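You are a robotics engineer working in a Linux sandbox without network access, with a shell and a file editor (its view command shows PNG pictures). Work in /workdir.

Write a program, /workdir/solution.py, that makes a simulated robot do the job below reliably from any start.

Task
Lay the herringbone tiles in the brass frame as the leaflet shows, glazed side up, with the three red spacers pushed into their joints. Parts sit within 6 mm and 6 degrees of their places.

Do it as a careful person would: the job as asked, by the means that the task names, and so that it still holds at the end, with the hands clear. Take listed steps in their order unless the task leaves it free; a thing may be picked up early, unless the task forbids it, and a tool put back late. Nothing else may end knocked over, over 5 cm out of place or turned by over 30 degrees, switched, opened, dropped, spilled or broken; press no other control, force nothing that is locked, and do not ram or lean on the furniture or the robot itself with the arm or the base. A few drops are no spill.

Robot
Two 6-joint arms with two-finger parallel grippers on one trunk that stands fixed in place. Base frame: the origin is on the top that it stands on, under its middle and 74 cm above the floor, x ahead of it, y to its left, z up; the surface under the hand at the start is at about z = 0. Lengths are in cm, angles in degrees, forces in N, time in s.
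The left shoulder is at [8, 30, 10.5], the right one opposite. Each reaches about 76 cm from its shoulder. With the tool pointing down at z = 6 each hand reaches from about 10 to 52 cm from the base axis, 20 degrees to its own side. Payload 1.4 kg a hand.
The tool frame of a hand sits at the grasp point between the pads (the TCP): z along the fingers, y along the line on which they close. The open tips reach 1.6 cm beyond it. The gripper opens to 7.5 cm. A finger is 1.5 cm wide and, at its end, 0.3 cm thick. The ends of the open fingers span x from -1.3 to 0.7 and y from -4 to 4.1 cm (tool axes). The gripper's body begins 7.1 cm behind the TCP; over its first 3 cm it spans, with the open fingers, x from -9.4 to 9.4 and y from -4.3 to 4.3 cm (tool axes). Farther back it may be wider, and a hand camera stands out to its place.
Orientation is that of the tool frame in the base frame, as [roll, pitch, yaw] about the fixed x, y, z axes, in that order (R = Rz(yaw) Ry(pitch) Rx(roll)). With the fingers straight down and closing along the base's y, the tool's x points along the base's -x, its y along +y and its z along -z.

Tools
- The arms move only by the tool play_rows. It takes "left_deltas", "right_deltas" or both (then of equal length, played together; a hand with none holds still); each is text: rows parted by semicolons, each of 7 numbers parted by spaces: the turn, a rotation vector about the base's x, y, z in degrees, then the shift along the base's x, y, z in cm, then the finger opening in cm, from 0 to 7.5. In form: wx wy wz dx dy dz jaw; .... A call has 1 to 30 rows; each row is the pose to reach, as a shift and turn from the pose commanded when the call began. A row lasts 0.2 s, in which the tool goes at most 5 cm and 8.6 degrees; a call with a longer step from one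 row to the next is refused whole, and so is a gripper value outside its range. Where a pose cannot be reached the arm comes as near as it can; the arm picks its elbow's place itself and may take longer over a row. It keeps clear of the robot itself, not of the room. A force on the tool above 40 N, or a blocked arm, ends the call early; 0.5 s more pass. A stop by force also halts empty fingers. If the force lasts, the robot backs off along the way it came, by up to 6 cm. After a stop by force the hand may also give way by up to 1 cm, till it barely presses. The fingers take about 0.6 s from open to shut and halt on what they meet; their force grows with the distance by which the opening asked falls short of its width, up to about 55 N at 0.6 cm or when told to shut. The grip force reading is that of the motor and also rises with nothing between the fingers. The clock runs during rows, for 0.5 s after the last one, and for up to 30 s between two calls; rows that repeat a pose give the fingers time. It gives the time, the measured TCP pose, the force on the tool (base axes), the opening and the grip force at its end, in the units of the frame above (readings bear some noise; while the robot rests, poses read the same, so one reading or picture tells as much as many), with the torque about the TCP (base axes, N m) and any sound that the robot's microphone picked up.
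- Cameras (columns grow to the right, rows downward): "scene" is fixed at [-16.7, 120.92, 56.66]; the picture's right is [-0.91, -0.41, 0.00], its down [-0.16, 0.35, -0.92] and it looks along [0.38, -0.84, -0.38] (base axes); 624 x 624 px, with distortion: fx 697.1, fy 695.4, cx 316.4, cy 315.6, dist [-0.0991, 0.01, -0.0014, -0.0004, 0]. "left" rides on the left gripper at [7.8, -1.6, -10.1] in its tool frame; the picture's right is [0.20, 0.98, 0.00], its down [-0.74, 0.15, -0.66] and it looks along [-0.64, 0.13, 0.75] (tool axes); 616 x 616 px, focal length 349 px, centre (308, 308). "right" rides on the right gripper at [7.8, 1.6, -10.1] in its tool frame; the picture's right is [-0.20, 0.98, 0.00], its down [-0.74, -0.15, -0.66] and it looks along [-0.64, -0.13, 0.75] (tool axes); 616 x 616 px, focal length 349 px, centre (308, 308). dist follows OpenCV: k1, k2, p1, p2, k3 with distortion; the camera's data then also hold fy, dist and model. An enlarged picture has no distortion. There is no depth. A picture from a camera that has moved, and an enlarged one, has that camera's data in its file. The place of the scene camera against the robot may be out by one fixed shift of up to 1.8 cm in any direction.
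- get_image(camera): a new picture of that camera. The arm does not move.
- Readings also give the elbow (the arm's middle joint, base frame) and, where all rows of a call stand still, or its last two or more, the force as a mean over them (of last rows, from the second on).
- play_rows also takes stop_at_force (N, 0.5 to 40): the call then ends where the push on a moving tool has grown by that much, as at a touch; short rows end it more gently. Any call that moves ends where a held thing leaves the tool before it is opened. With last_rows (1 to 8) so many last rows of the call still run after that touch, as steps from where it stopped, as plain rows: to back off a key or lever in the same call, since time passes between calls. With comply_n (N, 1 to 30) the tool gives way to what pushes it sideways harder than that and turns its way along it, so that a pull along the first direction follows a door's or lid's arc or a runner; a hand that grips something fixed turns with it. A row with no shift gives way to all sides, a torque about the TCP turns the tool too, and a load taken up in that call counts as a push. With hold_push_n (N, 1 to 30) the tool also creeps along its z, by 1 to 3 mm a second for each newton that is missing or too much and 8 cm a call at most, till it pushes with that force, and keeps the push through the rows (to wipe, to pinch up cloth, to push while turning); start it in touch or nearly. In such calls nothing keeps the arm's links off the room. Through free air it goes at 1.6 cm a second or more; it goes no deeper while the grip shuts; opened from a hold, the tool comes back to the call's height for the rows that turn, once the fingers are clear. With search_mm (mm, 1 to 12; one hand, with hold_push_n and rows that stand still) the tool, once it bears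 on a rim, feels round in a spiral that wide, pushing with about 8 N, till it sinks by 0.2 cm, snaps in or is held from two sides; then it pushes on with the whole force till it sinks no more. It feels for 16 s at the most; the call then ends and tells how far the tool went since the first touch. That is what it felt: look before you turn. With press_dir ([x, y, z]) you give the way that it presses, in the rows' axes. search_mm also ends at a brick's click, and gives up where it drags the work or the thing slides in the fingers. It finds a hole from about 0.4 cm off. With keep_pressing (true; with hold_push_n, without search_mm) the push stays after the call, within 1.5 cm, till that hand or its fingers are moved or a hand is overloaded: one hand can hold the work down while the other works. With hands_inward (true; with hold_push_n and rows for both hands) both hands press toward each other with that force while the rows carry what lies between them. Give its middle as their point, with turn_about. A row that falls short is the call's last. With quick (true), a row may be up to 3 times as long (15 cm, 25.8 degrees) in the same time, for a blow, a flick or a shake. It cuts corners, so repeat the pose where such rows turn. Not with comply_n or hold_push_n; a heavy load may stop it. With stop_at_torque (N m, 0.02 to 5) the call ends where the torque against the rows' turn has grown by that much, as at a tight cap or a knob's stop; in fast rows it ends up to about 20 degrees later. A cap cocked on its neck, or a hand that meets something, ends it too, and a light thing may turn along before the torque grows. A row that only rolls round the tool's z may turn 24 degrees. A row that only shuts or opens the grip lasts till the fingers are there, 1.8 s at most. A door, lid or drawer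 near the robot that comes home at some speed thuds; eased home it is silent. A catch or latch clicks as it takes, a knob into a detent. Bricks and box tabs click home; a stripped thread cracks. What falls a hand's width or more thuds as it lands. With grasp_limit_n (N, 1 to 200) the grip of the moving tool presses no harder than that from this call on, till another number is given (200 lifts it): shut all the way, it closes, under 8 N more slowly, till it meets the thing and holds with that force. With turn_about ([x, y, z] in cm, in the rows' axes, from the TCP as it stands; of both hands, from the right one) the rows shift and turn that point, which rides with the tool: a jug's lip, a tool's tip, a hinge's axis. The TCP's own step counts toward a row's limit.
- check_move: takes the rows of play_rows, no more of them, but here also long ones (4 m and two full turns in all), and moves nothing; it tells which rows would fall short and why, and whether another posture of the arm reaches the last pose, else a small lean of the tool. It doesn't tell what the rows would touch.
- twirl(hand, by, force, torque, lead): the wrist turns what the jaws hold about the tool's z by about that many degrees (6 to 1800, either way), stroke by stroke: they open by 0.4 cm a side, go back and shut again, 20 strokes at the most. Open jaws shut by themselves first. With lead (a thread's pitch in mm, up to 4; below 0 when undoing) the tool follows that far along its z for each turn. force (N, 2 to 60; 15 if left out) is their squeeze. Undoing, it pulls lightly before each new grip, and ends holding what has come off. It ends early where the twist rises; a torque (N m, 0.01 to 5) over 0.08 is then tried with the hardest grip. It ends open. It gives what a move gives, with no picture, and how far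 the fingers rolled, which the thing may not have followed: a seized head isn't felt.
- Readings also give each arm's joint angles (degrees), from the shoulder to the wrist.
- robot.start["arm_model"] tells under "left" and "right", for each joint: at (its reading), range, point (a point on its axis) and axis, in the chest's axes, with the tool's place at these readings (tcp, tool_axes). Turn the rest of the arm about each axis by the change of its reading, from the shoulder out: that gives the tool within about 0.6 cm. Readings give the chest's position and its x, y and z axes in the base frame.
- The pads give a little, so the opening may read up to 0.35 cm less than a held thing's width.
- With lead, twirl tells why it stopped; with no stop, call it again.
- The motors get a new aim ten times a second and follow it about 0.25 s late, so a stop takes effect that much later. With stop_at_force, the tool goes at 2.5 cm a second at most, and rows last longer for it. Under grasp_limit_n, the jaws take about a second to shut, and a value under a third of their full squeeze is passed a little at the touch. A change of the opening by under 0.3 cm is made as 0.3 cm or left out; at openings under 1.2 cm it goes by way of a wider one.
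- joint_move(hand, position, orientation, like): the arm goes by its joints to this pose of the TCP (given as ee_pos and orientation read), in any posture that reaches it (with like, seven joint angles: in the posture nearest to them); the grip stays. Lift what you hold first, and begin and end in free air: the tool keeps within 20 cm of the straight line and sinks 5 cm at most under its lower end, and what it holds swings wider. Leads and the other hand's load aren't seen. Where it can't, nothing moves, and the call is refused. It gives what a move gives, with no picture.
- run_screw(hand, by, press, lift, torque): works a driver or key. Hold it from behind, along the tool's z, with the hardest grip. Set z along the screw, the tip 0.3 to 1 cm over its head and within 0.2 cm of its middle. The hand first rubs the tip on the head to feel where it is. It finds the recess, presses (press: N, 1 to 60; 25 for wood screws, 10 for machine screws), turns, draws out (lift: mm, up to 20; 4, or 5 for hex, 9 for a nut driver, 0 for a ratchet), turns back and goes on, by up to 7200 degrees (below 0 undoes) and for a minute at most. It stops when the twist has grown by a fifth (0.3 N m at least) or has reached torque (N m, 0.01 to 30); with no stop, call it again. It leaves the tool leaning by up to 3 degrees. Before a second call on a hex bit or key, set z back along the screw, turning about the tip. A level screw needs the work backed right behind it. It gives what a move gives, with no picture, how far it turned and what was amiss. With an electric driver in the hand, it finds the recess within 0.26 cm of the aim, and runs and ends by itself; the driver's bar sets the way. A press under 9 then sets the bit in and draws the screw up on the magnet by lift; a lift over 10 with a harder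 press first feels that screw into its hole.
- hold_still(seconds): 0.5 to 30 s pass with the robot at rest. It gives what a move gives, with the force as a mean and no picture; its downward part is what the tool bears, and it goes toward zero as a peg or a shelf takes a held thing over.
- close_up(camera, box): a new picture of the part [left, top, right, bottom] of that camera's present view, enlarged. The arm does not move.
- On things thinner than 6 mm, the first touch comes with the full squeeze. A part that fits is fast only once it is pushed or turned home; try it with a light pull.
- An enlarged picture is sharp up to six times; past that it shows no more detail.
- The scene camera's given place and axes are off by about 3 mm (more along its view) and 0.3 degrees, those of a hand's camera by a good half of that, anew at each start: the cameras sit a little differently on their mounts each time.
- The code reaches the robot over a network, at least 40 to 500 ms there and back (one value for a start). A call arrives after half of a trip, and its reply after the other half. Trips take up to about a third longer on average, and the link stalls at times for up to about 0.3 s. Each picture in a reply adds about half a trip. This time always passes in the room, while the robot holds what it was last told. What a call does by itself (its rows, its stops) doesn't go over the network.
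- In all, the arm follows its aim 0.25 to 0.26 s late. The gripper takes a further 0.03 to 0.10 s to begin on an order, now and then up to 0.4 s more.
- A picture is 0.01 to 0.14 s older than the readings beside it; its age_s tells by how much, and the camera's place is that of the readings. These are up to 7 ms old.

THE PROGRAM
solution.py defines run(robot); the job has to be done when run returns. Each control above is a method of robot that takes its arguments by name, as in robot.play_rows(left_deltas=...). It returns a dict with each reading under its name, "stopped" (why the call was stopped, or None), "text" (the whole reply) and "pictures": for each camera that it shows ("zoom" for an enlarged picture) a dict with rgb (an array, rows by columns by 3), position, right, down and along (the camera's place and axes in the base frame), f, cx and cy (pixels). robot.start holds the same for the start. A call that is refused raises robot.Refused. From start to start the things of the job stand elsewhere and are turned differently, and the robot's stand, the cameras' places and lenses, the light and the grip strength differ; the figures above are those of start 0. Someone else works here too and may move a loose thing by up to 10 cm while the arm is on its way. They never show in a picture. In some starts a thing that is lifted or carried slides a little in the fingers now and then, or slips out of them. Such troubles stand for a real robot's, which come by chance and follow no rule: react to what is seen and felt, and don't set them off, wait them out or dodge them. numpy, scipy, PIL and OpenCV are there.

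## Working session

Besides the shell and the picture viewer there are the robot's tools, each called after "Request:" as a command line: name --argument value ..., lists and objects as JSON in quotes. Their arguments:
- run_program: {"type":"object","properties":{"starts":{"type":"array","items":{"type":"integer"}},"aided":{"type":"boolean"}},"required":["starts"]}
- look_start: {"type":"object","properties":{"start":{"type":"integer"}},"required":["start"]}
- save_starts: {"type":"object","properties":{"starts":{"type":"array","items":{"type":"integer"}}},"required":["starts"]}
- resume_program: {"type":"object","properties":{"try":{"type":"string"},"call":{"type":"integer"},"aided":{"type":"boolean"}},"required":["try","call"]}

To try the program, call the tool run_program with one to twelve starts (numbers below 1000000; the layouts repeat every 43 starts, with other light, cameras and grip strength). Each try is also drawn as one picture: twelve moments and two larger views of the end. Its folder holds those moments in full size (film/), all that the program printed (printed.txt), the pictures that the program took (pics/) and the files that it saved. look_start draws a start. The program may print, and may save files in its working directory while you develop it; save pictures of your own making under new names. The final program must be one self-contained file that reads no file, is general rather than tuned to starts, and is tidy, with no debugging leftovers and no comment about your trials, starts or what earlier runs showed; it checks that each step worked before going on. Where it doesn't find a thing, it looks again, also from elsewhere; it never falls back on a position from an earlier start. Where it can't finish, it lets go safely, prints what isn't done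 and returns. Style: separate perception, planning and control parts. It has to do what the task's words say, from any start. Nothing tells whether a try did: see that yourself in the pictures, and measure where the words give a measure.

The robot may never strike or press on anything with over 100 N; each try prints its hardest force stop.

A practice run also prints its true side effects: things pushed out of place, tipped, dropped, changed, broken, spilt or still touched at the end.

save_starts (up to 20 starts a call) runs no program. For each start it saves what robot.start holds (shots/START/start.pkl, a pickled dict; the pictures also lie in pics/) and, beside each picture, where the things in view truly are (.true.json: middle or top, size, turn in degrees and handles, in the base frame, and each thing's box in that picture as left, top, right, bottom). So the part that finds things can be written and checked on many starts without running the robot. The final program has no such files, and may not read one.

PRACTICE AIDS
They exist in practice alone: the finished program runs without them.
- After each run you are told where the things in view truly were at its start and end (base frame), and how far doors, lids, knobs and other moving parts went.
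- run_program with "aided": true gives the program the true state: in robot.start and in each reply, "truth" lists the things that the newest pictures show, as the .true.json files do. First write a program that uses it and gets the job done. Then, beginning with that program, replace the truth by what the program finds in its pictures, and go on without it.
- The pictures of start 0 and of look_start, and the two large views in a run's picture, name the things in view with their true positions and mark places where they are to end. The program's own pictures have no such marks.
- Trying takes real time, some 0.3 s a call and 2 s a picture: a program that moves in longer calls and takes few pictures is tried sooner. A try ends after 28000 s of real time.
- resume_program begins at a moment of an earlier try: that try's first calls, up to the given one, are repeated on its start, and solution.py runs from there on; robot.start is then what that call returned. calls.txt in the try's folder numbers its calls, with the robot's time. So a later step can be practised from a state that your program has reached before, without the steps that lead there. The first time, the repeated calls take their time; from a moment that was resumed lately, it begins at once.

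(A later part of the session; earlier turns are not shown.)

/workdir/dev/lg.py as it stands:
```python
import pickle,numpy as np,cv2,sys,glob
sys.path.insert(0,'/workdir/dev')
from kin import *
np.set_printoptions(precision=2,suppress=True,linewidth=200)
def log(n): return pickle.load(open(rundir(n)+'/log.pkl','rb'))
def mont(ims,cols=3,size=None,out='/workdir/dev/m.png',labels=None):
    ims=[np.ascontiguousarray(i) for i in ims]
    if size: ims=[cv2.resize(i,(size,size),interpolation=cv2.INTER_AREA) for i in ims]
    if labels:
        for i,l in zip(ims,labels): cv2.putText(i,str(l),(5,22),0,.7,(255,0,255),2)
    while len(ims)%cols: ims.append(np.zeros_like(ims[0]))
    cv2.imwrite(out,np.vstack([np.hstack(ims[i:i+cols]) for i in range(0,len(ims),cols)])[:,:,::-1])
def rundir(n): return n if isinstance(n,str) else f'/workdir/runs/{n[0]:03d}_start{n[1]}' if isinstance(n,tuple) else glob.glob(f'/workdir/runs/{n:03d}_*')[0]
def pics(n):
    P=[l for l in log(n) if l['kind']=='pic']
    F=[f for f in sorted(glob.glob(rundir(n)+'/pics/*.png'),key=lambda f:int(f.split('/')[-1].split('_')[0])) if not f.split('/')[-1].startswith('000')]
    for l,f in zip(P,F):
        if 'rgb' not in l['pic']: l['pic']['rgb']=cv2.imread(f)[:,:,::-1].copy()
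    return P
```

```bash
cd /workdir/dev && OMP_NUM_THREADS=1 python score.py 28 2>&1 | tail -40; tail -5 /workdir/runs/027_start30/calls.txt | cut -c1-300; wc -l ../src/*.py
```

```text
028_start33 t=1076 calls 831 pics 214 nudges 7 staged 3 fetch 0 search 1 pecks 3
    OK   tiles 10 (max 0.21 cm 1.0 deg) spacers 3 (max 0.22 cm 1.0 deg tilt 0 z [3. 3. 3.])
      [145 p37] the right arm stopped (stopped in row 4 (right hand): the held thing left the tool; the commanded pose is now the measured one)
028_start34 t=1652 calls 1307 pics 344 nudges 7 staged 4 fetch 1 search 2 pecks 19
    OK   tiles 10 (max 0.25 cm 1.0 deg) spacers 3 (max 0.14 cm 1.0 deg tilt 0 z [3. 3. 3.])
      [196 p56] the fingers met something on their way down to the square teal tile
      [238 p60] the right arm stopped (stopped in row 4 (right hand): the held thing left the tool; the commanded pose is now the measured one)
      [1054 p261] the spacer doesn't find its joint
      [1091 p274] the long white tile doesn't show where it was
      [1197 p308] the long white tile doesn't show under the fingers
      [1203 p310] the long white tile doesn't show under the fingers
028_start35 t=804 calls 568 pics 146 nudges 0 staged 1 fetch 0 search 0 pecks 3
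    OK   tiles 10 (max 0.16 cm 1.0 deg) spacers 3 (max 0.20 cm 1.0 deg tilt 0 z [3. 3. 3.])
      [510 p126] the spacer doesn't show where it was
028_start37 t=1056 calls 792 pics 215 nudges 3 staged 3 fetch 0 search 1 pecks 3
    OK   tiles 10 (max 0.21 cm 2.0 deg) spacers 3 (max 0.22 cm 1.0 deg tilt 0 z [3. 3. 3.])
      [315 p77] the left arm stopped (stopped in row 4 (left hand): the held thing left the tool; the commanded pose is now the measured one)
755 926.8 s get_image
756 927.1 s close_up
757 928.5 s play_rows
758 933.9 s play_rows
759 934.0 s get_image
    42 ../src/p0_head.py
   308 ../src/p1_geometry.py
   552 ../src/p2_pictures.py
   239 ../src/p3_shapes.py
    85 ../src/p4_belief.py
   426 ../src/p5_world.py
   193 ../src/p6_clearance.py
   474 ../src/p7_transfers.py
   228 ../src/p8_control.py
   309 ../src/p9_hands.py
   385 ../src/pa_job.py
  3241 total
```

```bash
cd /workdir/src && cat pa_job.py
```

```text
# ======================================================================================
# The job
# ======================================================================================

# Azimuth, radius, height, yaw, lean and finger opening of the survey's viewpoints.
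SURVEY = [(0, 29, 16, 0, 0, WIDE_OPEN), (-20, 24, 22, -30, 20, 0.3), (-40, 24, 22, -30, 20, 0.3),
          (-80, 14, 19, 30, 20, 0.3), (-100, 10, 16, -30, 20, 0.3), (-30, 12, 13, 0, 0, 0.3),
          (0, 14, 19, 30, 20, WIDE_OPEN), (20, 24, 22, 0, 20, WIDE_OPEN), (40, 18, 22, 0, 20, WIDE_OPEN),
          (*PARK, 0.3)]


class Scout:
    """Looking: the first survey, a closer look at a thing, and the search for missing ones."""

    def __init__(self, rig, hands):
        self.rig, self.hands, self.world = rig, hands, rig.world
        self.surveys = 0

    def survey(self):
        """Maps the table from a round of viewpoints; a later round looks from a little aside."""
        def visit(arm, stop):
            with suppress(Setback):
                arm.follow(sweep(arm.side, arm.q, joint_angles(arm.side, polar_pose(arm.side, *stop[:5]))), stop[5])

        aside = np.array([8, 0, 1, 12, 0, 0]) * (0, 1, -1)[self.surveys % 3]
        stops = [SURVEY[0]] + [stop + aside for stop in SURVEY[1:-1]] + [SURVEY[-1]]
        if not self.surveys:
            for stop in (stops[0], stops[-1]):
                visit(self.rig.arms["right"], stop)
        self.surveys += 1
        pictures = []
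        for arm in self.rig.arms.values():
            for stop in stops:
                visit(arm, stop)
                pictures.append(self.rig.picture(arm))
            arm.optics.calibrate(pictures[-len(stops):])
            arm.parked = True
        if not self.world.survey(pictures):
            raise Setback("the brass frame doesn't show")

    def go_to_view(self, points, eyes):
        """Takes an arm to where it sees some points, away from the camera places in eyes."""
        favourite = next((side for side, arm in self.rig.arms.items() if not arm.parked), None)
        for side, pose in itertools.islice(viewpoints(self.rig.rooms(), points, eyes, favourite), 4):
            arm = self.rig.arms[side]
            if self.rig.way_to(arm, pose) is not None:
                eyes.append((pose @ arm.optics.mount).p)
                self.rig.travel(arm, pose, WIDE_OPEN)
                return arm
        return None

    def look_at(self, thing):
        """Measures a thing from up to a few viewpoints; it leaves the map if that fails."""
        eyes = []
        while len(eyes) < 3 and thing in self.world.things:
            points = (thing.pose.apply(thing.face(0)) if isinstance(thing, Tile)
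                      else thing.middle + grid(*[[-1.3, 1.3]] * 3))
            arm = self.go_to_view(points, eyes)
            if arm is None:
                break
            if self.hands.inspect(arm, thing):
                return
        if thing in self.world.things:
            self.world.lose(thing, thing.middle)
            if eyes and isinstance(thing, Spacer) and not heights(self.world.board, thing.middle):
                self.world.decoys.append(thing.middle)
        raise Setback(f"the {thing} doesn't show where it was")

    def check(self, arm, thing):
        """Measures a thing, if possible from where an arm is."""
        if not self.hands.inspect(arm, thing):
            self.look_at(thing)

    def approach(self, arm, thing, touch, opening):
        """Takes an arm over a thing and measures it, from aside if need be; tells whether it ends there."""
        before = thing.pose
        self.rig.hover(arm, before @ touch, opening)
        if self.hands.inspect(arm, thing):
            return True
        self.look_at(thing)
        if norm(thing.pose.p - before.p) > 1.0:
            return False
        self.rig.hover(arm, before @ touch, opening)
        self.rig.look(arm)
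        return thing in self.world.things

    def search(self, reach=np.inf):
        """Looks at one more part of the table, near the last loss; tells whether one was left."""
        world = self.world
        world.unseen &= world.bench.distance(TABLE_CELLS) < 0
        for box in world.fixtures + ROBOT_BOXES:
            world.unseen &= box.distance(TABLE_CELLS) > 1.5
        start = world.middle if world.lost_at is None else world.lost_at
        left = np.flatnonzero(world.unseen & (norm((TABLE_CELLS - start)[:, :2]) < reach))
        if not len(left):
            return False
        cells = TABLE_CELLS[left]
        around = norm(cells[:, None] - cells) < 7
        chosen = around[np.argmin(norm(cells - start) - 0.7 * around.sum(1))]
        world.unseen[left[chosen]] = False
        if arm := self.go_to_view(cells[chosen], []):
            self.rig.look(arm)
        note("search", cells[chosen].mean(0), arm and arm.side, world.unseen.sum())  #DEV
        return True

    def review(self, things, points):
        """Looks over some points anew, and measures the things that are taken to lie there."""
        eyes, unseen = [], list(things)
        while len(eyes) < 2 and (arm := self.go_to_view(points, eyes)):
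            seen = self.rig.look(arm)[1]
            unseen = [thing for thing in unseen if thing not in seen
                      or (isinstance(thing, Spacer) and not self.hands.inspect(arm, thing))]
            if not unseen:
                break
        for thing in unseen:
            self.look_at(thing)


class Job:
    """Decides from the map what is to be done next, till the panel is complete."""
    MOST_STEPS, MOST_SETBACKS, MOST_IDLE_MOVES, MOST_SURVEYS, MOST_SEARCHES, MOST_NUDGES = 300, 45, 36, 3, 3, 5
    # The cost of a transfer from which on it is better to slide the tile to a handier place first.
    AWKWARD = 18

    def __init__(self, robot):
        self.world = World()
        self.rig = Rig(robot, self.world)
        self.hands = Hands(self.rig)
        self.scout = Scout(self.rig, self.hands)
        self.panel = Panel(self.world)
        self.nudges, self.attempts, self.dead_ends = Counter(), Counter(), []
        self.searches, self.reviewed, self.unsure, self.trouble = 1, False, False, None
        self.fewest_empty, self.idle_moves = np.inf, 0

    def run(self):
        setbacks = 0
        for _ in range(self.MOST_STEPS):
            self.rig.aim = None
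            try:
                if not self.step():
                    break
            except Setback as setback:
                note("SETBACK", setback)  #DEV
                self.trouble, self.reviewed, setbacks = setback, False, setbacks + 1
                self.world.failures += [self.rig.aim] if self.rig.aim else []
                self.recover()
                if setbacks > self.MOST_SETBACKS:
                    break
        self.stand_clear()
        print(self.report())

    def step(self):
        """Does the next thing that the panel needs; tells whether there was anything to do."""
        world, panel = self.world, self.panel
        if not world.surveyed:
            if self.scout.surveys >= self.MOST_SURVEYS:
                return False
            self.scout.survey()
            return True
        panel.take_stock()
        places, reviewed, self.reviewed = panel.empty(SLOTS + JUNCTIONS), self.reviewed, False
        if len(places) < self.fewest_empty:
            self.fewest_empty, self.idle_moves = len(places), 0
        if self.idle_moves > self.MOST_IDLE_MOVES:
            self.trouble = "the parts are being moved about without progress"
            return False
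        if holding := [arm for arm in self.rig.arms.values() if arm.held]:
            self.put_away(holding[0])
        elif too_few(world.things) and world.lost_at is not None and self.scout.search(reach=15):
            pass
        elif self.unsure or not (places or reviewed):
            self.unsure = False
            self.nudges.clear()
            self.scout.review([thing for thing in world.things if thing not in self.loose()],
                              np.array([panel.nominal(slot).p for slot in SLOTS]))
            self.reviewed = True
        elif nudge := self.next_nudge(places):
            self.nudge(*nudge)
        else:
            return bool(places) and self.fill(places[0])
        return True

    def recover(self):
        """Gets the hands off the table after a setback, and notes what has left their grip."""
        for arm in [arm for arm in self.rig.arms.values() if not arm.parked]:
            with suppress(Setback):
                arm.ease_off()
            with suppress(Setback):
                if arm.held:
                    arm.set_jaw(0.0)
                if arm.held and not self.hands.fits(arm.gap, arm.held, arm.hold):
                    self.hands.abandon(arm)
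            with suppress(Setback):
                if arm.tool.p[2] < 7:
                    self.hands.withdraw(arm)

    def stand_clear(self):
        """Empties the hands and takes them away from the work."""
        for arm in self.rig.arms.values():
            with suppress(Setback):
                if arm.held:
                    self.put_away(arm)
            with suppress(Setback):
                if arm.held:
                    self.hands.lower_and_leave(arm)
        for arm in self.rig.arms.values():
            with suppress(Setback):
                self.rig.park(arm)

    def report(self):
        if not self.world.surveyed:
            return "Not done: the brass frame wasn't found, so nothing is laid."
        self.panel.take_stock()
        gaps = [f"the {place.colour if isinstance(place, Slot) else 'spacer'}{' tile' * isinstance(place, Slot)}"
                f" at row {place.row}, column {place.column}" for place in self.panel.empty(SLOTS + JUNCTIONS)]
        if not gaps:
            return "Done: the ten tiles are laid and the three spacers are in their joints."
        return f"Not done: {'; '.join(gaps)}. Last trouble: {self.trouble}."

    def next_nudge(self, places):
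        """A tile that lies crooked, has just missed its place or is in the next part's way; and its place."""
        panel = self.panel
        wanted = [(tile, tile.slot) for tile in self.world.tiles
                  if tile.slot and panel.empty(SLOTS) and panel.misfit(tile, tile.slot) > 0.27]
        for place in places[:1]:
            wanted += [(tile, place) for tile in self.world.tiles
                       if not tile.slot and panel.near(tile, place, 2.0, 15) and panel.misfit(tile, place) > 0.15]
            wanted += [(tile, tile.slot) for tile in panel.hindrances(place)]
        return next(((tile, slot) for tile, slot in wanted if self.nudges[slot] < self.MOST_NUDGES), None)

    def nudge(self, tile, slot):
        self.nudges[slot] += 1
        goal = self.panel.goal_like(slot, tile.pose)
        target = tile.pose.nudged(tile.pose.step_to(goal) * [1, 1, 0, 0, 0, 1])
        slide = plan_slide(self.rig.rooms([tile]), tile, [target], [0.0])
        note("NUDGE", tile, self.panel.offset(tile, slot), tile.pose.step_to(goal), slide and slide.cost)  #DEV
        if slide:
            self.slide(tile, slide, lambda: self.panel.goal(slot), fine=True)
            self.world.failures += [self.rig.aim] * (self.nudges[slot] > 1)
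        note("nudged", self.panel.offset(tile, slot))  #DEV

    def slide(self, tile, slide, goal, fine):
        """Carries out a slide, unless a last look shows that the tile has been moved."""
        arm, before = self.rig.arms[slide.side], tile.pose
        self.idle_moves += 1
        if not self.scout.approach(arm, tile, slide.touch, slide.opening) or norm(tile.pose.p - before.p) > 1.0:
            return
        aim = self.rig.aim
        if slide.opening == SLIDE_OPENING:
            self.hands.slide(arm, tile, slide.touch, goal, fine)
        else:
            self.hands.drag(arm, tile, slide.touch, slide.opening, slide.target.p - before.p)
        self.scout.check(arm, tile)
        note("slid", tile.pose.p - before.p, "of", slide.target.p - before.p, "turn", wrap(tile.pose.yaw - before.yaw, 90))  #DEV
        moved = norm(tile.aligned(before).apply(tile.face()) - before.apply(tile.face())).max()
        if moved < 0.4 * norm(slide.target.p - before.p):
            self.world.failures.append(aim)

    def loose(self):
        return [thing for thing in self.world.things if not (thing.slot if isinstance(thing, Tile) else thing.junction)]

    def place_for(self, thing):
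        """The first empty place that a thing would suit."""
        places = [slot for slot in SLOTS if thing.like(slot)] if isinstance(thing, Tile) else JUNCTIONS
        return (self.panel.empty(places) or places)[0]

    def fill(self, place):
        """Makes one move towards filling a place, clearing the frame of stray things first."""
        suited = [thing for thing in self.loose() if self.place_for(thing) == place]
        strays = [thing for thing in self.loose() if self.panel.over_frame(thing)]
        straight_in = len(strays) == 1 and self.attempts[place] < 2 and not too_few(self.world.things)
        moves = ([(stray, stray in suited and straight_in)
                  for stray in sorted(strays, key=lambda thing: -thing.middle[2])]
                 or [(thing, True) for thing in sorted(suited, key=self.effort)])
        if not moves and not self.scout.search():
            self.trouble = f"not found: {', '.join(too_few(self.world.things))}"
            self.world.unseen[:], self.world.decoys = True, []
            self.searches += 1
        elif moves and not any(self.advance(*move) for move in moves):
            self.nudges.clear()
            self.panel.put_off[place] += 1
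            self.scout.look_at(moves[0][0])
            raise Setback(f"there is no way to take the {moves[0][0]}")
        return self.searches <= self.MOST_SEARCHES

    def effort(self, thing):
        """How hard it looks to bring a thing to its place."""
        doubt = 9 / thing.sightings + 10 * len(self.resting_on(thing))
        if isinstance(thing, Spacer) and not thing.measured:
            return doubt + 8 + norm(thing.middle - self.world.middle) / 10
        plan = self.plan(thing, True)
        return doubt + (plan.cost if plan else 40)

    def resting_on(self, thing):
        """The loose things that lie on a tile or lean on it."""
        if isinstance(thing, Spacer):
            return []
        column = Box(thing.pose @ Pose([0, 0, 0.5]), thing.half + [0, 0, 1.05])
        gaps = {other: column.distance(other.pose.apply(other.hull)).min() for other in self.loose() if other is not thing}
        return [other for other, gap in gaps.items()
                if (gap < 0.15 and other.pose.p[2] > thing.pose.p[2] + 0.25 if isinstance(other, Tile)
                    else gap < (0.15 if other.measured else 0.6))]

    def plan(self, thing, final, inertia=1):
        goals = self.panel.goals(self.place_for(thing))
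        return plan_transfer(self.world, self.rig.rooms([thing]), thing, Stance(self.rig.angles, inertia), goals, final)

    def advance(self, thing, final, helped=()):
        """Makes one move of a thing, or of another one that hinders it; tells whether there was one."""
        def make_way(others):
            return any(self.advance(other, False, (*helped, thing)) for other in others if other not in helped)

        if isinstance(thing, Spacer) and not thing.measured:
            self.scout.look_at(thing)
            return True
        if (burdens := self.resting_on(thing)) and (make_way(burdens) or self.fetch(thing)):
            return True
        if plan := self.plan(thing, final):
            if plan.cost < self.AWKWARD or not self.fetch(thing):
                self.transfer(thing, plan, final)
            return True
        distances = {other: norm(other.middle - thing.middle) for other in self.loose() if other not in [thing, *burdens]}
        near = [other for other in sorted(distances, key=distances.get) if distances[other] < 14 and len(helped) < 2]
        return self.fetch(thing) or make_way(near)

    def fetch(self, thing):
        """Slides a tile to where it is easier to take; tells whether there was a way to."""
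        if isinstance(thing, Spacer):
            return False
        self.dead_ends.append(thing.pose)
        if slide := plan_fetch(self.rig.rooms([thing]), thing, self.dead_ends):
            note("FETCH", thing, thing.pose.p, slide.target.p, slide.opening, slide.cost, (thing.pose @ slide.touch).R[:, 2])  #DEV
            self.slide(thing, slide, lambda: Pose(slide.target.p, thing.pose.R), fine=False)
        return bool(slide)

    def transfer(self, thing, plan, final):
        """Takes a thing up, after a last look from above it, and carries out the plan for it."""
        for inertia in (1, 3, 12, 40):
            arm, burdens = self.rig.arms[plan.hold.side], self.resting_on(thing)
            if not self.scout.approach(arm, thing, plan.hold.grasp, plan.hold.opening):
                return
            if len(self.resting_on(thing)) > len(burdens) or not (plan := self.plan(thing, final, inertia)):
                return
            note("plan", thing, thing.pose.p, round(thing.pose.tilt), plan.hold.side, plan.hold[2:], plan.final, plan.target.p, round(plan.cost, 1))  #DEV
            shift, turn = arm.error((thing.pose @ plan.hold.grasp).raised(HOVER))
            if plan.hold.side == arm.side and norm(shift) < 2.5 and norm(turn) < 16:
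                break
        else:
            raise Setback(f"the {thing} couldn't be approached")
        place, in_frame = self.place_for(thing), self.panel.over_frame(thing)
        self.idle_moves += 1
        if self.idle_moves > 5 and not plan.final:
            self.world.failures.append(self.rig.aim)
        self.hands.pick(arm, thing, plan.hold)
        self.unsure = plan.final or in_frame
        if plan.final:
            self.attempts[place] += 1
            fit = self.hands.lay if isinstance(thing, Tile) else self.hands.insert
            fit(arm, plan.target, lambda: self.panel.goal_like(place, plan.target))
            del self.nudges[place]
        else:
            self.hands.set_aside(arm, plan.target)
        self.scout.check(arm, thing)
        self.panel.take_stock()
        self.unsure &= thing in self.loose()
        note("PLACED" if plan.final else "STAGED", thing, self.panel.offset(thing, place) if plan.final else (thing.pose.p, thing.pose.tilt))  #DEV

    def put_away(self, arm):
        """Sets down a thing that is still in the hand after a setback."""
        thing = arm.held
        self.hands.look_holding(arm)
        holds = [arm.hold._replace(grasp=thing.pose.inverse) if arm.hold.opening == ROUGH_OPENING
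                 else present_hold(arm.side, thing, arm.hold.opening)]
        plan = staged_transfer(self.world, self.rig.rooms(), thing, holds, self.panel.goals(self.place_for(thing)))
        if plan:
            self.hands.set_aside(arm, plan.target)
        else:
            self.hands.lower_and_leave(arm)
        self.scout.check(arm, thing)
        note("PUT AWAY", thing, thing.pose.p, thing.pose.tilt)  #DEV


def run(robot):
    Job(robot).run()
```

```bash
cd /workdir/src && cat p8_control.py; cat ../dev/t60.py; tail -12 ../runs/027_start30/notes.txt | cut -c1-220
```

```text
# ======================================================================================
# Control
# ======================================================================================

class Setback(Exception):
    """A step that didn't work out; the job looks again and plans anew."""


def call(robot, control, **arguments):
    try:
        return getattr(robot, control)(**arguments)
    except robot.Refused as refusal:
        raise Setback(f"{control} was refused ({refusal})") from refusal


class Arm:
    """One arm. Poses given to it are true ones; it steers by the difference from its readings.

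    The soft joints trail the command. That lag is made up for only as far as friction explains
    it, so that an arm that has met something doesn't wind up against it.
    """
    ROW_SHIFT, ROW_TURN, MOST_ROWS = 3.6, 7.0, 24
    FRICTION_SHIFT, FRICTION_TURN = 0.6, 1.0
    # How much each joint gives to a torque, in relation to the first.
    COMPLIANCE = np.array([1, 1, 1, 2.5, 7, 7])

    def __init__(self, robot, side, world):
        self.robot, self.side, self.world = robot, side, world
        self.optics = Optics(side)
        self.jaw, self.held, self.hold, self.parked = WIDE_OPEN, None, None, False
        self.residual, self.way_back = np.zeros(6), None
        self.read(robot.start)
        self.command = self.reading

    def read(self, reply):
        turn = Rotation.from_euler("xyz", reply[f"{self.side}_orientation"], degrees=True).as_matrix()
        self.reading = Pose(reply[f"{self.side}_ee_pos"], turn)
        self.q = joint_angles(self.side, self.reading)
        self.gap = reply[f"{self.side}_finger_gap"]
        self.force = np.array(reply[f"{self.side}_wrist_force"])

    @property
    def calibration(self):
        return self.world.belief.calibration[self.side]

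    @property
    def tool(self):
        """The true pose of the tool, as the readings and the last picture tell it."""
        return self.calibration.true_pose(self.q).nudged(self.residual)

    def seen_at(self, tool):
        self.residual = self.calibration.true_pose(self.q).step_to(tool)

    @property
    def lag(self):
        return self.reading.step_to(self.command)

    @property
    def softness(self):
        """How the hand gives to a push from below here, in relation to a middling reach."""
        reach = norm((self.reading.p - shoulder(self.side))[:2]) / 34
        return max(reach, np.clip(reach + 0.25, 0.7, 1)) ** 2

    @property
    def give(self):
        """The step that the tool makes when a force from straight below lifts it by 1 cm."""
        moved = tool_pose(self.side, self.q + 0.1 * np.eye(6))
        levers = moved.apply([UP * TIP])[:, 0, 2] - self.reading.apply(UP * TIP)[2]
        step = (self.COMPLIANCE * levers) @ [self.reading.step_to(moved[joint]) for joint in range(6)]
        return step / step[2]

    @property
    def windup(self):
        """The part of the lag that doesn't come from pressing straight down."""
        return self.lag - self.give * self.lag[2]

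    @property
    def friction_lag(self):
        lag = self.lag.reshape(2, 3)
        most = np.array([self.FRICTION_SHIFT, self.FRICTION_TURN])
        return (unit(lag) * np.minimum(norm(lag), most)[:, None]).ravel()

    def play(self, commands, jaw=None, **options):
        """Plays a row for each commanded pose; it is a setback if the robot stops early."""
        self.jaw, self.parked = self.jaw if jaw is None else jaw, False
        steps = [self.command.step_to(command) for command in commands]
        rows = "; ".join(" ".join(f"{value:.3f}" for value in (*step[3:], *step[:3], self.jaw)) for step in steps)
        reply = call(self.robot, "play_rows", **{f"{self.side}_deltas": rows}, **options)
        self.read(reply)
        stopped = reply["stopped"] or next((key for key in reply if "out of reach" in key), None)
        self.command = self.reading if stopped else commands[-1]
        if stopped:
            self.world.guard_stops += "robot's body" in f"{stopped} {reply.get(stopped)}"
            raise Setback(f"the {self.side} arm stopped ({stopped})")

    def follow(self, way, jaw=None, pace=1.0):
        """Goes along joint readings through free air, setting off and arriving gently."""
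        way = np.vstack([joint_angles(self.side, self.command), way])
        poses = tool_pose(self.side, way)
        lengths = [max(norm(step[:3]) / self.ROW_SHIFT, norm(step[3:]) / self.ROW_TURN, 1e-6)
                   for step in (poses[k].step_to(poses[k + 1]) for k in range(len(way) - 1))]
        marks = np.r_[0, np.cumsum(lengths)] / pace
        speeds = np.ones(int(np.ceil(marks[-1] + 1.0)))
        speeds[[0, -1]] = 0.5
        times = np.cumsum(speeds) / speeds.sum() * marks[-1]
        postures = np.stack([np.interp(times, marks, joint) for joint in way.T], 1)
        for part in np.array_split(postures, -(-len(postures) // self.MOST_ROWS)):
            self.play(list(tool_pose(self.side, part)), jaw)
            if norm(self.lag[:3]) > 2.5:
                raise Setback(f"the {self.side} arm is held up on its way")
        self.command = self.reading.nudged(self.friction_lag)

    def reading_for(self, target):
        return tool_pose(self.side, self.calibration.angles_for(target.nudged(-self.residual)))

    def ramp(self, step, count, jaw=None):
        """Moves the command by a step in some rows, and waits a row for the tool."""
        shares = np.r_[np.linspace(0, 1, min(int(count) + 1, self.MOST_ROWS) + 1)[1:], 1]
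        self.play([self.command.nudged(share * step) for share in shares], jaw)

    def glide(self, target, jaw=None, pace=1.0):
        """Goes straight to a pose."""
        step = self.command.step_to(self.reading_for(target).nudged(self.friction_lag))
        self.ramp(step, max(norm(step[:3]) / 1.5, norm(step[3:]) / 5) / pace, jaw)

    def error(self, target):
        """How far the fingertips are from where a pose has them, and the turn that is missing."""
        step = self.tool.step_to(target)
        return target.apply(UP * TIP) - self.tool.apply(UP * TIP), step[3:]

    def settle(self, target, tolerance=0.05, tries=4):
        """Works against the joints' friction till the tool is at a pose."""
        for _ in range(tries):
            shift, turn = self.error(target)
            if norm(shift) < tolerance and norm(turn) < 8 * tolerance:
                break
            self.glide(target)

    def set_jaw(self, jaw, **options):
        self.play([self.command], jaw, **options)

    def push(self, step):
        """Moves the command slowly by a step, whatever the tool does."""
        self.ramp(step, max(norm(step[:3]) / 0.6, norm(step[3:]) / 3))

    def ease_off(self):
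        """Takes back the part of the command that only presses on something."""
        if norm(self.lag[:3]) > 0.45:
            self.push(-self.lag * (1 - 0.2 / norm(self.lag[:3])))


class Rig:
    """The robot as a whole: moves that keep clear of things, and pictures that go into the map."""
    TRAVEL_OPENING = 2.0

    def __init__(self, robot, world):
        self.robot, self.world = robot, world
        self.arms = {side: Arm(robot, side, world) for side in SIGN}
        self.aim = None

    @property
    def angles(self):
        return {side: arm.q for side, arm in self.arms.items()}

    def room(self, side, without=()):
        return Room(side, self.world, without)

    def rooms(self, without=()):
        return {side: self.room(side, without) for side in SIGN}

    def travel(self, arm, target, jaw=None):
        """Takes an arm to a pose in free air, with the other one out of the way."""
        self.aim = (arm.side, target)
        self.park(self.arms[OTHER[arm.side]])
        self.move(arm, target, jaw)

    def hover(self, arm, pose, opening):
        """Takes an arm over a pose, with the fingers wide open for a good view if there is room."""
        spare = self.room(arm.side).clearance(pose.shifted(UP * np.array([[HOVER], [HOVER - 1.5]])), WIDE_OPEN)
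        self.travel(arm, pose.raised(HOVER), WIDE_OPEN if spare.min() > 0.8 else opening)

    def way_to(self, arm, target, other_angles=None):
        load = np.vstack([box.corners for box in arm.held.boxes()]) if arm.held else None
        room = Room(arm.side, self.world, other_angles=other_angles)
        return room.route(arm.q, target, round(arm.gap, 1) if arm.held else self.TRAVEL_OPENING, load)

    def move(self, arm, target, jaw=None):
        """Goes to a pose with the fingers close together; where there is no way, it backs out."""
        way = self.way_to(arm, target, self.angles[OTHER[arm.side]])
        back, arm.way_back = arm.way_back, None
        if arm.jaw > self.TRAVEL_OPENING:
            arm.set_jaw(self.TRAVEL_OPENING)
        if way is None:
            if back is not None and not arm.held:
                arm.follow(back)
            raise Setback(f"no clear way for the {arm.side} arm")
        arm.way_back = np.vstack([way[::-1], arm.q])
        if np.abs(way[-1] - arm.q).max() > 12:
            arm.residual = np.zeros(6)
        arm.follow(way, pace=0.75 if arm.held else 1.0)
        if jaw is not None:
            arm.set_jaw(jaw)

    def park(self, arm):
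        if not arm.parked:
            self.move(arm, arm.calibration.true_pose(park_angles(arm.side)))
            arm.parked = True

    def picture(self, arm):
        data = call(self.robot, "get_image", camera=arm.side)["pictures"][arm.side]
        return Picture(data, arm.optics, self.angles, arm.gap)

    def enlarged(self, arm, camera, point, half):
        """An enlarged picture of the surroundings, half cm each way, of a point."""
        centre, depth = camera.project(point)
        size = 2 * camera.centre.mean()
        reach = np.clip(half * camera.f / depth, size / 12, size / 3)
        centre = np.clip(centre, reach, size - reach)
        box = [int(value) for value in (*(centre - reach), *(centre + reach))]
        data = call(self.robot, "close_up", camera=arm.side, box=box)["pictures"]["zoom"]
        return Picture(data, arm.optics, self.angles, arm.gap)

    def look(self, arm, picture=None):
        """Takes a picture into the map; gives its view and the things seen in it."""
        view, seen = self.world.digest(picture or self.picture(arm), arm.held)
        arm.seen_at(view.tool)
        return view, seen
import sys
from lg import *
st,L=log('/workdir/runs/%s_start%s'%(sys.argv[1],sys.argv[2]))
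a,b=int(sys.argv[3]),int(sys.argv[4])
p=sum(l[0] in ("get_image","close_up") for l in L[:a])
for k in range(a,b):
    n,kw,r=L[k]
    if n in("get_image","close_up"):
        p+=1; print(k,n,kw.get('camera'),'p',p); continue
    side='left' if 'left_deltas' in kw else 'right'
    rows=kw.get(side+'_deltas','').split(';')
    print(k,n,side,len(rows),rows[-1].strip(),'->',r.get(side+'_ee_pos'),r.get(side+'_orientation'),r.get('stopped'),r.get(side+'_wrist_force'))
[728 p189] held True [ 0.03 -0.02  2.1 ] [ -0.56  -0.92 -89.22] residual [-0.11  0.03 -0.   -0.06 -0.13  0.07]
[728 p189] insert: above 0 0 [-0.04 -0.03 -0.11] [-0.21 -0.05  0.29]
[733 p189] insert: down 0.6 [-0.03 -0.06 -0.74] [ 0.09 -0.08 -0.01] [1.7 1.  0.5] [-0.   -0.07 -0.1 ]
[734 p189] insert: down 0.25 [ 0.02  0.   -0.15] [-0.12 -0.06 -0.11] [-0.3 -0.1 -0.8] [ 0.02 -0.06 -0.01]
[735 p189] insert: down -0.3 [-0.04  0.   -0.  ] [-0.21  0.05 -0.02] [-0.8  0.1  3.2] [-0.02 -0.05 -0.31]
[736 p189] insert: press [-0.   -0.01  0.03] [-0.1   0.13 -0.12] [1.5 1.3 5.3] [-0.16 -0.29 -0.78]
[737 p189] insert: press [-0.02  0.01  0.05] [-0.1   0.13 -0.12] [1.3 0.8 7.9] [-0.33 -0.5  -1.26]
[738 p189] insert: press [ 0.01 -0.02  0.09] [-0.1   0.13 -0.22] [1.  0.  9.6] [-0.45 -0.74 -1.72]
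[741 p191] held True [ 0.02 -0.02  2.1 ] [ -0.44  -0.94 -89.07] residual [-0.07 -0.03 -0.02 -0.02 -0.1  -0.03]
[746 p193] PLACED spacer [ 0.02 -0.11 -0.1  -0.63 -0.71  0.57]
[746 p193] STEP 25
[756 p200] STEP 26
```

```bash
cd /workdir/src && cat p6_clearance.py; cat p0_head.py
```

```text
# ======================================================================================
# Planning: keeping clear, ways and viewpoints
# ======================================================================================

# The trunk's round foot, its mount, the mast and the head; then each arm's plate and base.
ROBOT_BOXES = (
    [Box(flat_pose(-0.5, 0, 2.3, yaw), (5.2, 2.15, 2.3)) for yaw in (0.0, 45.0, 90.0, 135.0)]
    + [Box(Pose([-0.5, 0, 5.5]), (3.8, 3.6, 5.5)), Box(Pose([-6.2, 0, 24], about_y(-24.0)), (2.5, 2.3, 17.0)),
       Box(Pose([-12, 0, 52]), (10, 6, 14))]
    + [Box(Pose([5.3, 30.0 * sign, half[2]]), half)
       for sign in SIGN.values() for half in ((4.0, 10.2, 0.4), (4.3, 4.2, 3.0))])
GUARD_RODS = [([(6.4, 22.4, 3.7), (6.4, 37.6, 3.7)], 4.3), ([(6.4, -22.4, 3.7), (6.4, -37.6, 3.7)], 4.3),
              ([(1.3, 0, 0.2), (0.5, 0, 8.3)], 3.8), ([(-3.7, 0, 14.6), (-13.6, 0, 39.8)], 4.1)]
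LEAST_JOINT_MARGIN = 2.5
HOVER = 4.5
# Azimuth, radius, height, yaw and lean of a parked hand.
PARK = (60, 11, 15, 25, 10)


def park_angles(side):
    return joint_angles(side, polar_pose(side, *PARK))


@lru_cache
def gripper_probes(side, gap):
    """Points on the gripper and its camera, in the tool's axes, and the room that each needs."""
    points = []
    for z in (TIP, 1.3, 1.0, 0.6, 0.1, -0.6, -1.4, -2.4, -3.6, -5.0, -6.6):
        low, high, thick = (np.interp(-z, -FINGER[:, 0], FINGER[:, k]) for k in (1, 2, 3))
        sides = [gap / 2 + thick] + [gap / 2] * (z > -1)
        points.append(grid(np.linspace(low, high, 4 if z > -3 else 6), sides + [-y for y in sides], [z]))
    points.append(grid(np.linspace(-9.4, 1.2, 6), np.linspace(-4.3, 4.3, 5), [-7.1, -10.1]))
    points.append(nominal_mount(side).apply(grid([-2.1, 0, 2.1], [-2.1, 0, 2.1], [0, -2.4])))
    points = np.vstack(points)
    return points, np.interp(-points[:, 2], [-1.0, 0, 3, 7], [0.12, 0.15, 0.4, 0.7])


def guard_room(side, q, gap):
    """The room that is left, at joint readings q, till the robot stops its hand short of its own body.

    It goes by a coarse shape: balls on the hand, and rods for the bases, trunk, mast and upper arm.
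    """
    _, upper, *_, tool = arm_frames(side, q)
    balls = np.array([(0.8, gap / 2 + 1.9, 0, 0.2), (0.8, -gap / 2 - 1.9, 0, 0.2), (-3.4, 2.2, -6.7, 5.4),
                      (-3.6, -1.1, -7.4, 5.9), (7.8, -1.8, -13, 2.0), (-4.4, 0, -16.6, 2.7)]) * [1, SIGN[side], 1, 1]
    centres, room = tool.apply(balls[:, :3]), np.inf
    for ends, radius in GUARD_RODS + [(upper.apply([[0.4, 0, 0], [0.4, 0, UPPER_ARM]]), 4.4)]:
        start, end = np.split(np.asarray(ends), 2, axis=-2)
        share = np.clip(((centres - start) * (end - start)).sum(-1) / norm(end - start) ** 2, 0, 1)
        room = np.minimum(room, (norm(centres - start - share[..., None] * (end - start)) - balls[:, 3] - radius).min(-1))
    return room


def arm_boxes(side, q):
    """Boxes for an arm, from its turret to its gripper."""
    return ([Box(Pose(centre), [0.8 * radius] * 3) for centre, radius in zip(*arm_balls(side, q))]
            + [Box(tool_pose(side, q) @ Pose([0.3, 0, -6.0]), (10.5, 5.0, 8.0))])


class Room:
    """The free space for one arm; the other one counts as parked unless its angles are given."""

    def __init__(self, side, world, without=(), other_angles=None):
        self.side, self.calibration = side, world.belief.calibration[side]
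        self.boxes, self.bench = world.obstacles(without) + ROBOT_BOXES, world.bench
        self.failures = [pose for name, pose in world.failures if name == side]
        self.wariness = 1.5 + 2 * world.guard_stops
        self.other_arm = arm_boxes(OTHER[side], park_angles(OTHER[side]) if other_angles is None else other_angles)

    def margin(self, poses):
        return joint_margin(self.calibration.angles_for(poses))

    def bad_record(self, poses):
        """A cost for tool poses like those from which a step has failed before."""
        return sum(3.0 * (norm(poses.p - failed.p) < 2) * (np.abs(poses.R - failed.R).max((-1, -2)) < 0.25)
                   for failed in self.failures)

    def clearance(self, poses, gap, load=None):
        """The room to spare, at each of an array of tool poses; negative where something touches."""
        probes, needs = gripper_probes(self.side, gap)
        q = self.calibration.angles_for(poses)
        centres, radii = arm_balls(self.side, q)
        points = np.concatenate([poses.apply(probes), centres[:, 4:]] + ([] if load is None else [poses.apply(load)]), 1)
        needs = np.r_[needs, radii[4:] + 0.5, np.zeros(points.shape[1] - len(needs) - len(radii) + 4)]
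        spare = np.minimum((points[..., 2] - needs).min(1), guard_room(self.side, q, gap) - 0.4)
        low, high = (points - needs[:, None]).min(1), (points + needs[:, None]).max(1)
        for box in self.boxes + self.other_arm:
            corners = box.corners
            near = ((low < corners.max(0) + 3) & (high > corners.min(0) - 3)).all(1)
            if near.any():
                spare[near] = np.minimum(spare[near], (box.distance(points[near]) - needs).min(1))
        return np.minimum(spare, 3.0)

    def column_clearance(self, pose, gap):
        """The room to spare on the way straight down to a pose."""
        return self.clearance(pose.shifted(UP * np.array([[0], [0.7], [1.5], [3], [HOVER]])), gap).min()

    def route(self, start, goal, gap, load=None):
        """Joint readings along a clear way from a posture to a tool pose, or None.

        The way keeps well clear of everything, save near its ends if these are in tight places.
        """
        end = self.calibration.angles_for(goal)
        ends = self.calibration.true_pose(np.array([start, end]))
        tight = self.clearance(ends, gap, load) - 0.15
        if joint_margin(end) < 0.5 or tight[1] < -0.45:
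            return None
        best = (-np.inf, None)
        for stops in self.detours(start, end):
            way = np.vstack([sweep(self.side, a, b) for a, b in zip(stops, stops[1:])])
            poses = self.calibration.true_pose(way)
            spare = self.clearance(poses, gap, load)
            wanted = (tight + 0.15 * norm(poses.p[:, None] - ends.p)).min(1)
            surplus = (spare - np.minimum(wanted, 1.2)).min()
            if surplus >= 0:
                return way
            if surplus > best[0] and (spare > np.minimum(wanted - 0.15, 0)).all():
                best = (surplus, way)
        return best[1]

    def detours(self, start, end):
        def lifted(q, height):
            higher = joint_angles(self.side, tool_pose(self.side, q).raised(height))
            return np.clip(higher, JOINT_LOW + 1, JOINT_HIGH - 1)

        def tucked(q, radius=24):
            return np.r_[q[0], folded(radius, 16, 10), q[5]]

        def folded(radius, height, lean):
            angles = joint_angles(self.side, polar_pose(self.side, 0, radius, height, 0, lean))
            return np.clip(angles, JOINT_LOW + 1, JOINT_HIGH - 1)[1:5]

        yield [start, end]
        for first, last in ((3, 0), (0, 3), (3, 3), (7, 7)):
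            yield [start, lifted(start, first), lifted(end, last), end]
        for height, radius in ((0, 24), (3, 24), (3, 32), (3, 17)):
            up, over = lifted(start, height), lifted(end, height)
            yield [start, up, tucked(start, radius), over, end]
            yield [start, up, tucked(end, radius), over, end]
            yield [start, up, tucked(start, radius), tucked(end, radius), over, end]
        middle = (start + end) / 2
        for radius, height, lean, turn in grid([24, 32, 16, 40], [12, 20], [0, 25], [0, -25, 25]):
            between = np.r_[min(middle[0] + turn, JOINT_HIGH[0]), folded(radius, height, lean), middle[5]]
            yield [start, lifted(start, 2), between, lifted(end, 2), end]


def sweep(side, start, end):
    """Postures between two, in which the tool's height and reach change evenly."""
    first, last = tool_pose(side, start), tool_pose(side, end)
    count = int(max(np.abs(end - start).max() / 3, norm(last.p - first.p) / 1.5)) + 1
    share = np.linspace(0, 1, count + 1)[1:, None]
    plain = start + share * (end - start)
    turret = about_z(-SIGN[side] * np.r_[start[0], plain[:, 0]])
    a, b = (first.p - shoulder(side)) @ turret[0], (last.p - shoulder(side)) @ turret[-1]
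    places = shoulder(side) + (turret[1:] @ (a + share * (b - a))[..., None])[..., 0]
    even = joint_angles(side, Pose(places, tool_pose(side, plain).R))
    return even if joint_margin(even).min() > 0.5 and np.abs(even - plain).max() < 40 else plain


@lru_cache
def open_view(side):
    """A hand's camera in the tool's axes, and where its picture shows past the open fingers."""
    camera, mask = Camera(nominal_mount(side), 35.0, (31, 31)), np.zeros((62, 62), np.uint8)
    for hull in gripper_hulls(WIDE_OPEN):
        fill_hull(mask, camera, hull)
    mask[[0, 1, -2, -1]], mask[:, [0, 1, -2, -1]] = 1, 1
    return camera, (mask == 0).astype(np.uint8)


def viewpoints(rooms, points, avoid=(), favourite=None):
    """Arms and tool poses, best first, from which points show; avoid lists camera places tried."""
    middle, options = points.mean(0), []
    for side, room in rooms.items():
        ahead, z, yaw, lean = grid([-22, -14, -8, -3, 1, 4, 7], [6.5, 10, 14], np.arange(-105, 106, 35), [0, 15, 30]).T
        turned = heading(middle - shoulder(side)) + yaw
        places = middle + about_z(turned)[:, :, 0] * ahead[:, None] + UP * (z + 0.1 * lean)[:, None]
        poses = Pose(places, hand_turn(turned, lean))
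        camera, shown = open_view(side)
        pixels, depth = camera.project(poses.inverse.apply(points))
        eyes = (poses @ camera.pose).p
        cost = (norm(eyes - middle) / 10 + np.maximum(angle_between(eyes - middle, UP) - 30, 0) / 14 + np.abs(yaw) / 200
                + 4 * (1 - (sample(shown, pixels, 0) * (depth > 3)).mean(1)) + 0.8 * (side != favourite)
                + room.bad_record(poses)
                + sum(3 * np.exp(-(angle_between(eyes - middle, eye - middle) / 25) ** 2) for eye in avoid))
        options += [(cost[k], side, poses[k], eyes[k]) for k in np.flatnonzero(room.margin(poses) > 5)]
    for _, side, pose, eye in sorted(options, key=lambda option: option[0]):
        room = rooms[side]
        boxes = room.boxes + room.other_arm + arm_boxes(side, room.calibration.angles_for(pose))[:8]
        if room.clearance(Pose.stack([pose]), WIDE_OPEN)[0] > 1.5 and not any(
                box.hides(eye, points).mean() > 0.3 for box in boxes
                if box.corners[:, 2].max() > 4 and box.distance(middle) > 2):
            yield side, pose
"""Lays the herringbone panel with a two-armed robot.

Parts: geometry and the robot's model, perception, planning, control, and the job itself.
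Lengths are in cm and angles in degrees, in the robot's base frame unless stated otherwise.
"""
import itertools
from collections import Counter, namedtuple
from contextlib import suppress
from copy import copy
from functools import cached_property, lru_cache

import cv2
import numpy as np
from scipy.ndimage import map_coordinates
from scipy.optimize import least_squares, linprog
from scipy.spatial.transform import Rotation

# ======================================================================================
# The things of the job
# ======================================================================================

TILE_WIDTH, TILE_LENGTH, TILE_THICK, JOINT = 4.8, 9.9, 1.1, 0.3
PITCH = TILE_WIDTH + JOINT
BOARD_HALF, BOARD_TOP = 12.83, 1.3
RIM_INNER, RIM_OUTER, RIM_TOP = 10.35, 10.9, 2.18
LAID_TOP = BOARD_TOP + TILE_THICK
ARROW = np.array([11.6, 0.0, BOARD_TOP])

# The leaflet's pattern in the order of its steps. The frame's x points to the red arrow;
# rows count from the arrow's side and columns from the left, in cells.
Slot = namedtuple("Slot", "step colour long row column yaw")
SLOTS = [
    Slot(2, "teal", False, 0.5, 0.5, 0), Slot(2, "white", False, 0.5, 2.5, 0),
    Slot(2, "teal", False, 0.5, 3.5, 0), Slot(2, "white", True, 1.0, 1.5, 0),
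    Slot(3, "teal", True, 1.5, 3.0, 90), Slot(3, "white", True, 2.0, 0.5, 0),
    Slot(4, "teal", True, 2.5, 2.0, 90), Slot(4, "white", True, 3.0, 3.5, 0),
    Slot(5, "teal", True, 3.5, 1.0, 90), Slot(5, "white", False, 3.5, 2.5, 0),
]
# The joints that take a spacer; yaw is the way in which the stem of its T points.
Junction = namedtuple("Junction", "row column yaw")
JUNCTIONS = [Junction(1, 1, 90), Junction(2, 2, 0), Junction(3, 3, 90)]
```

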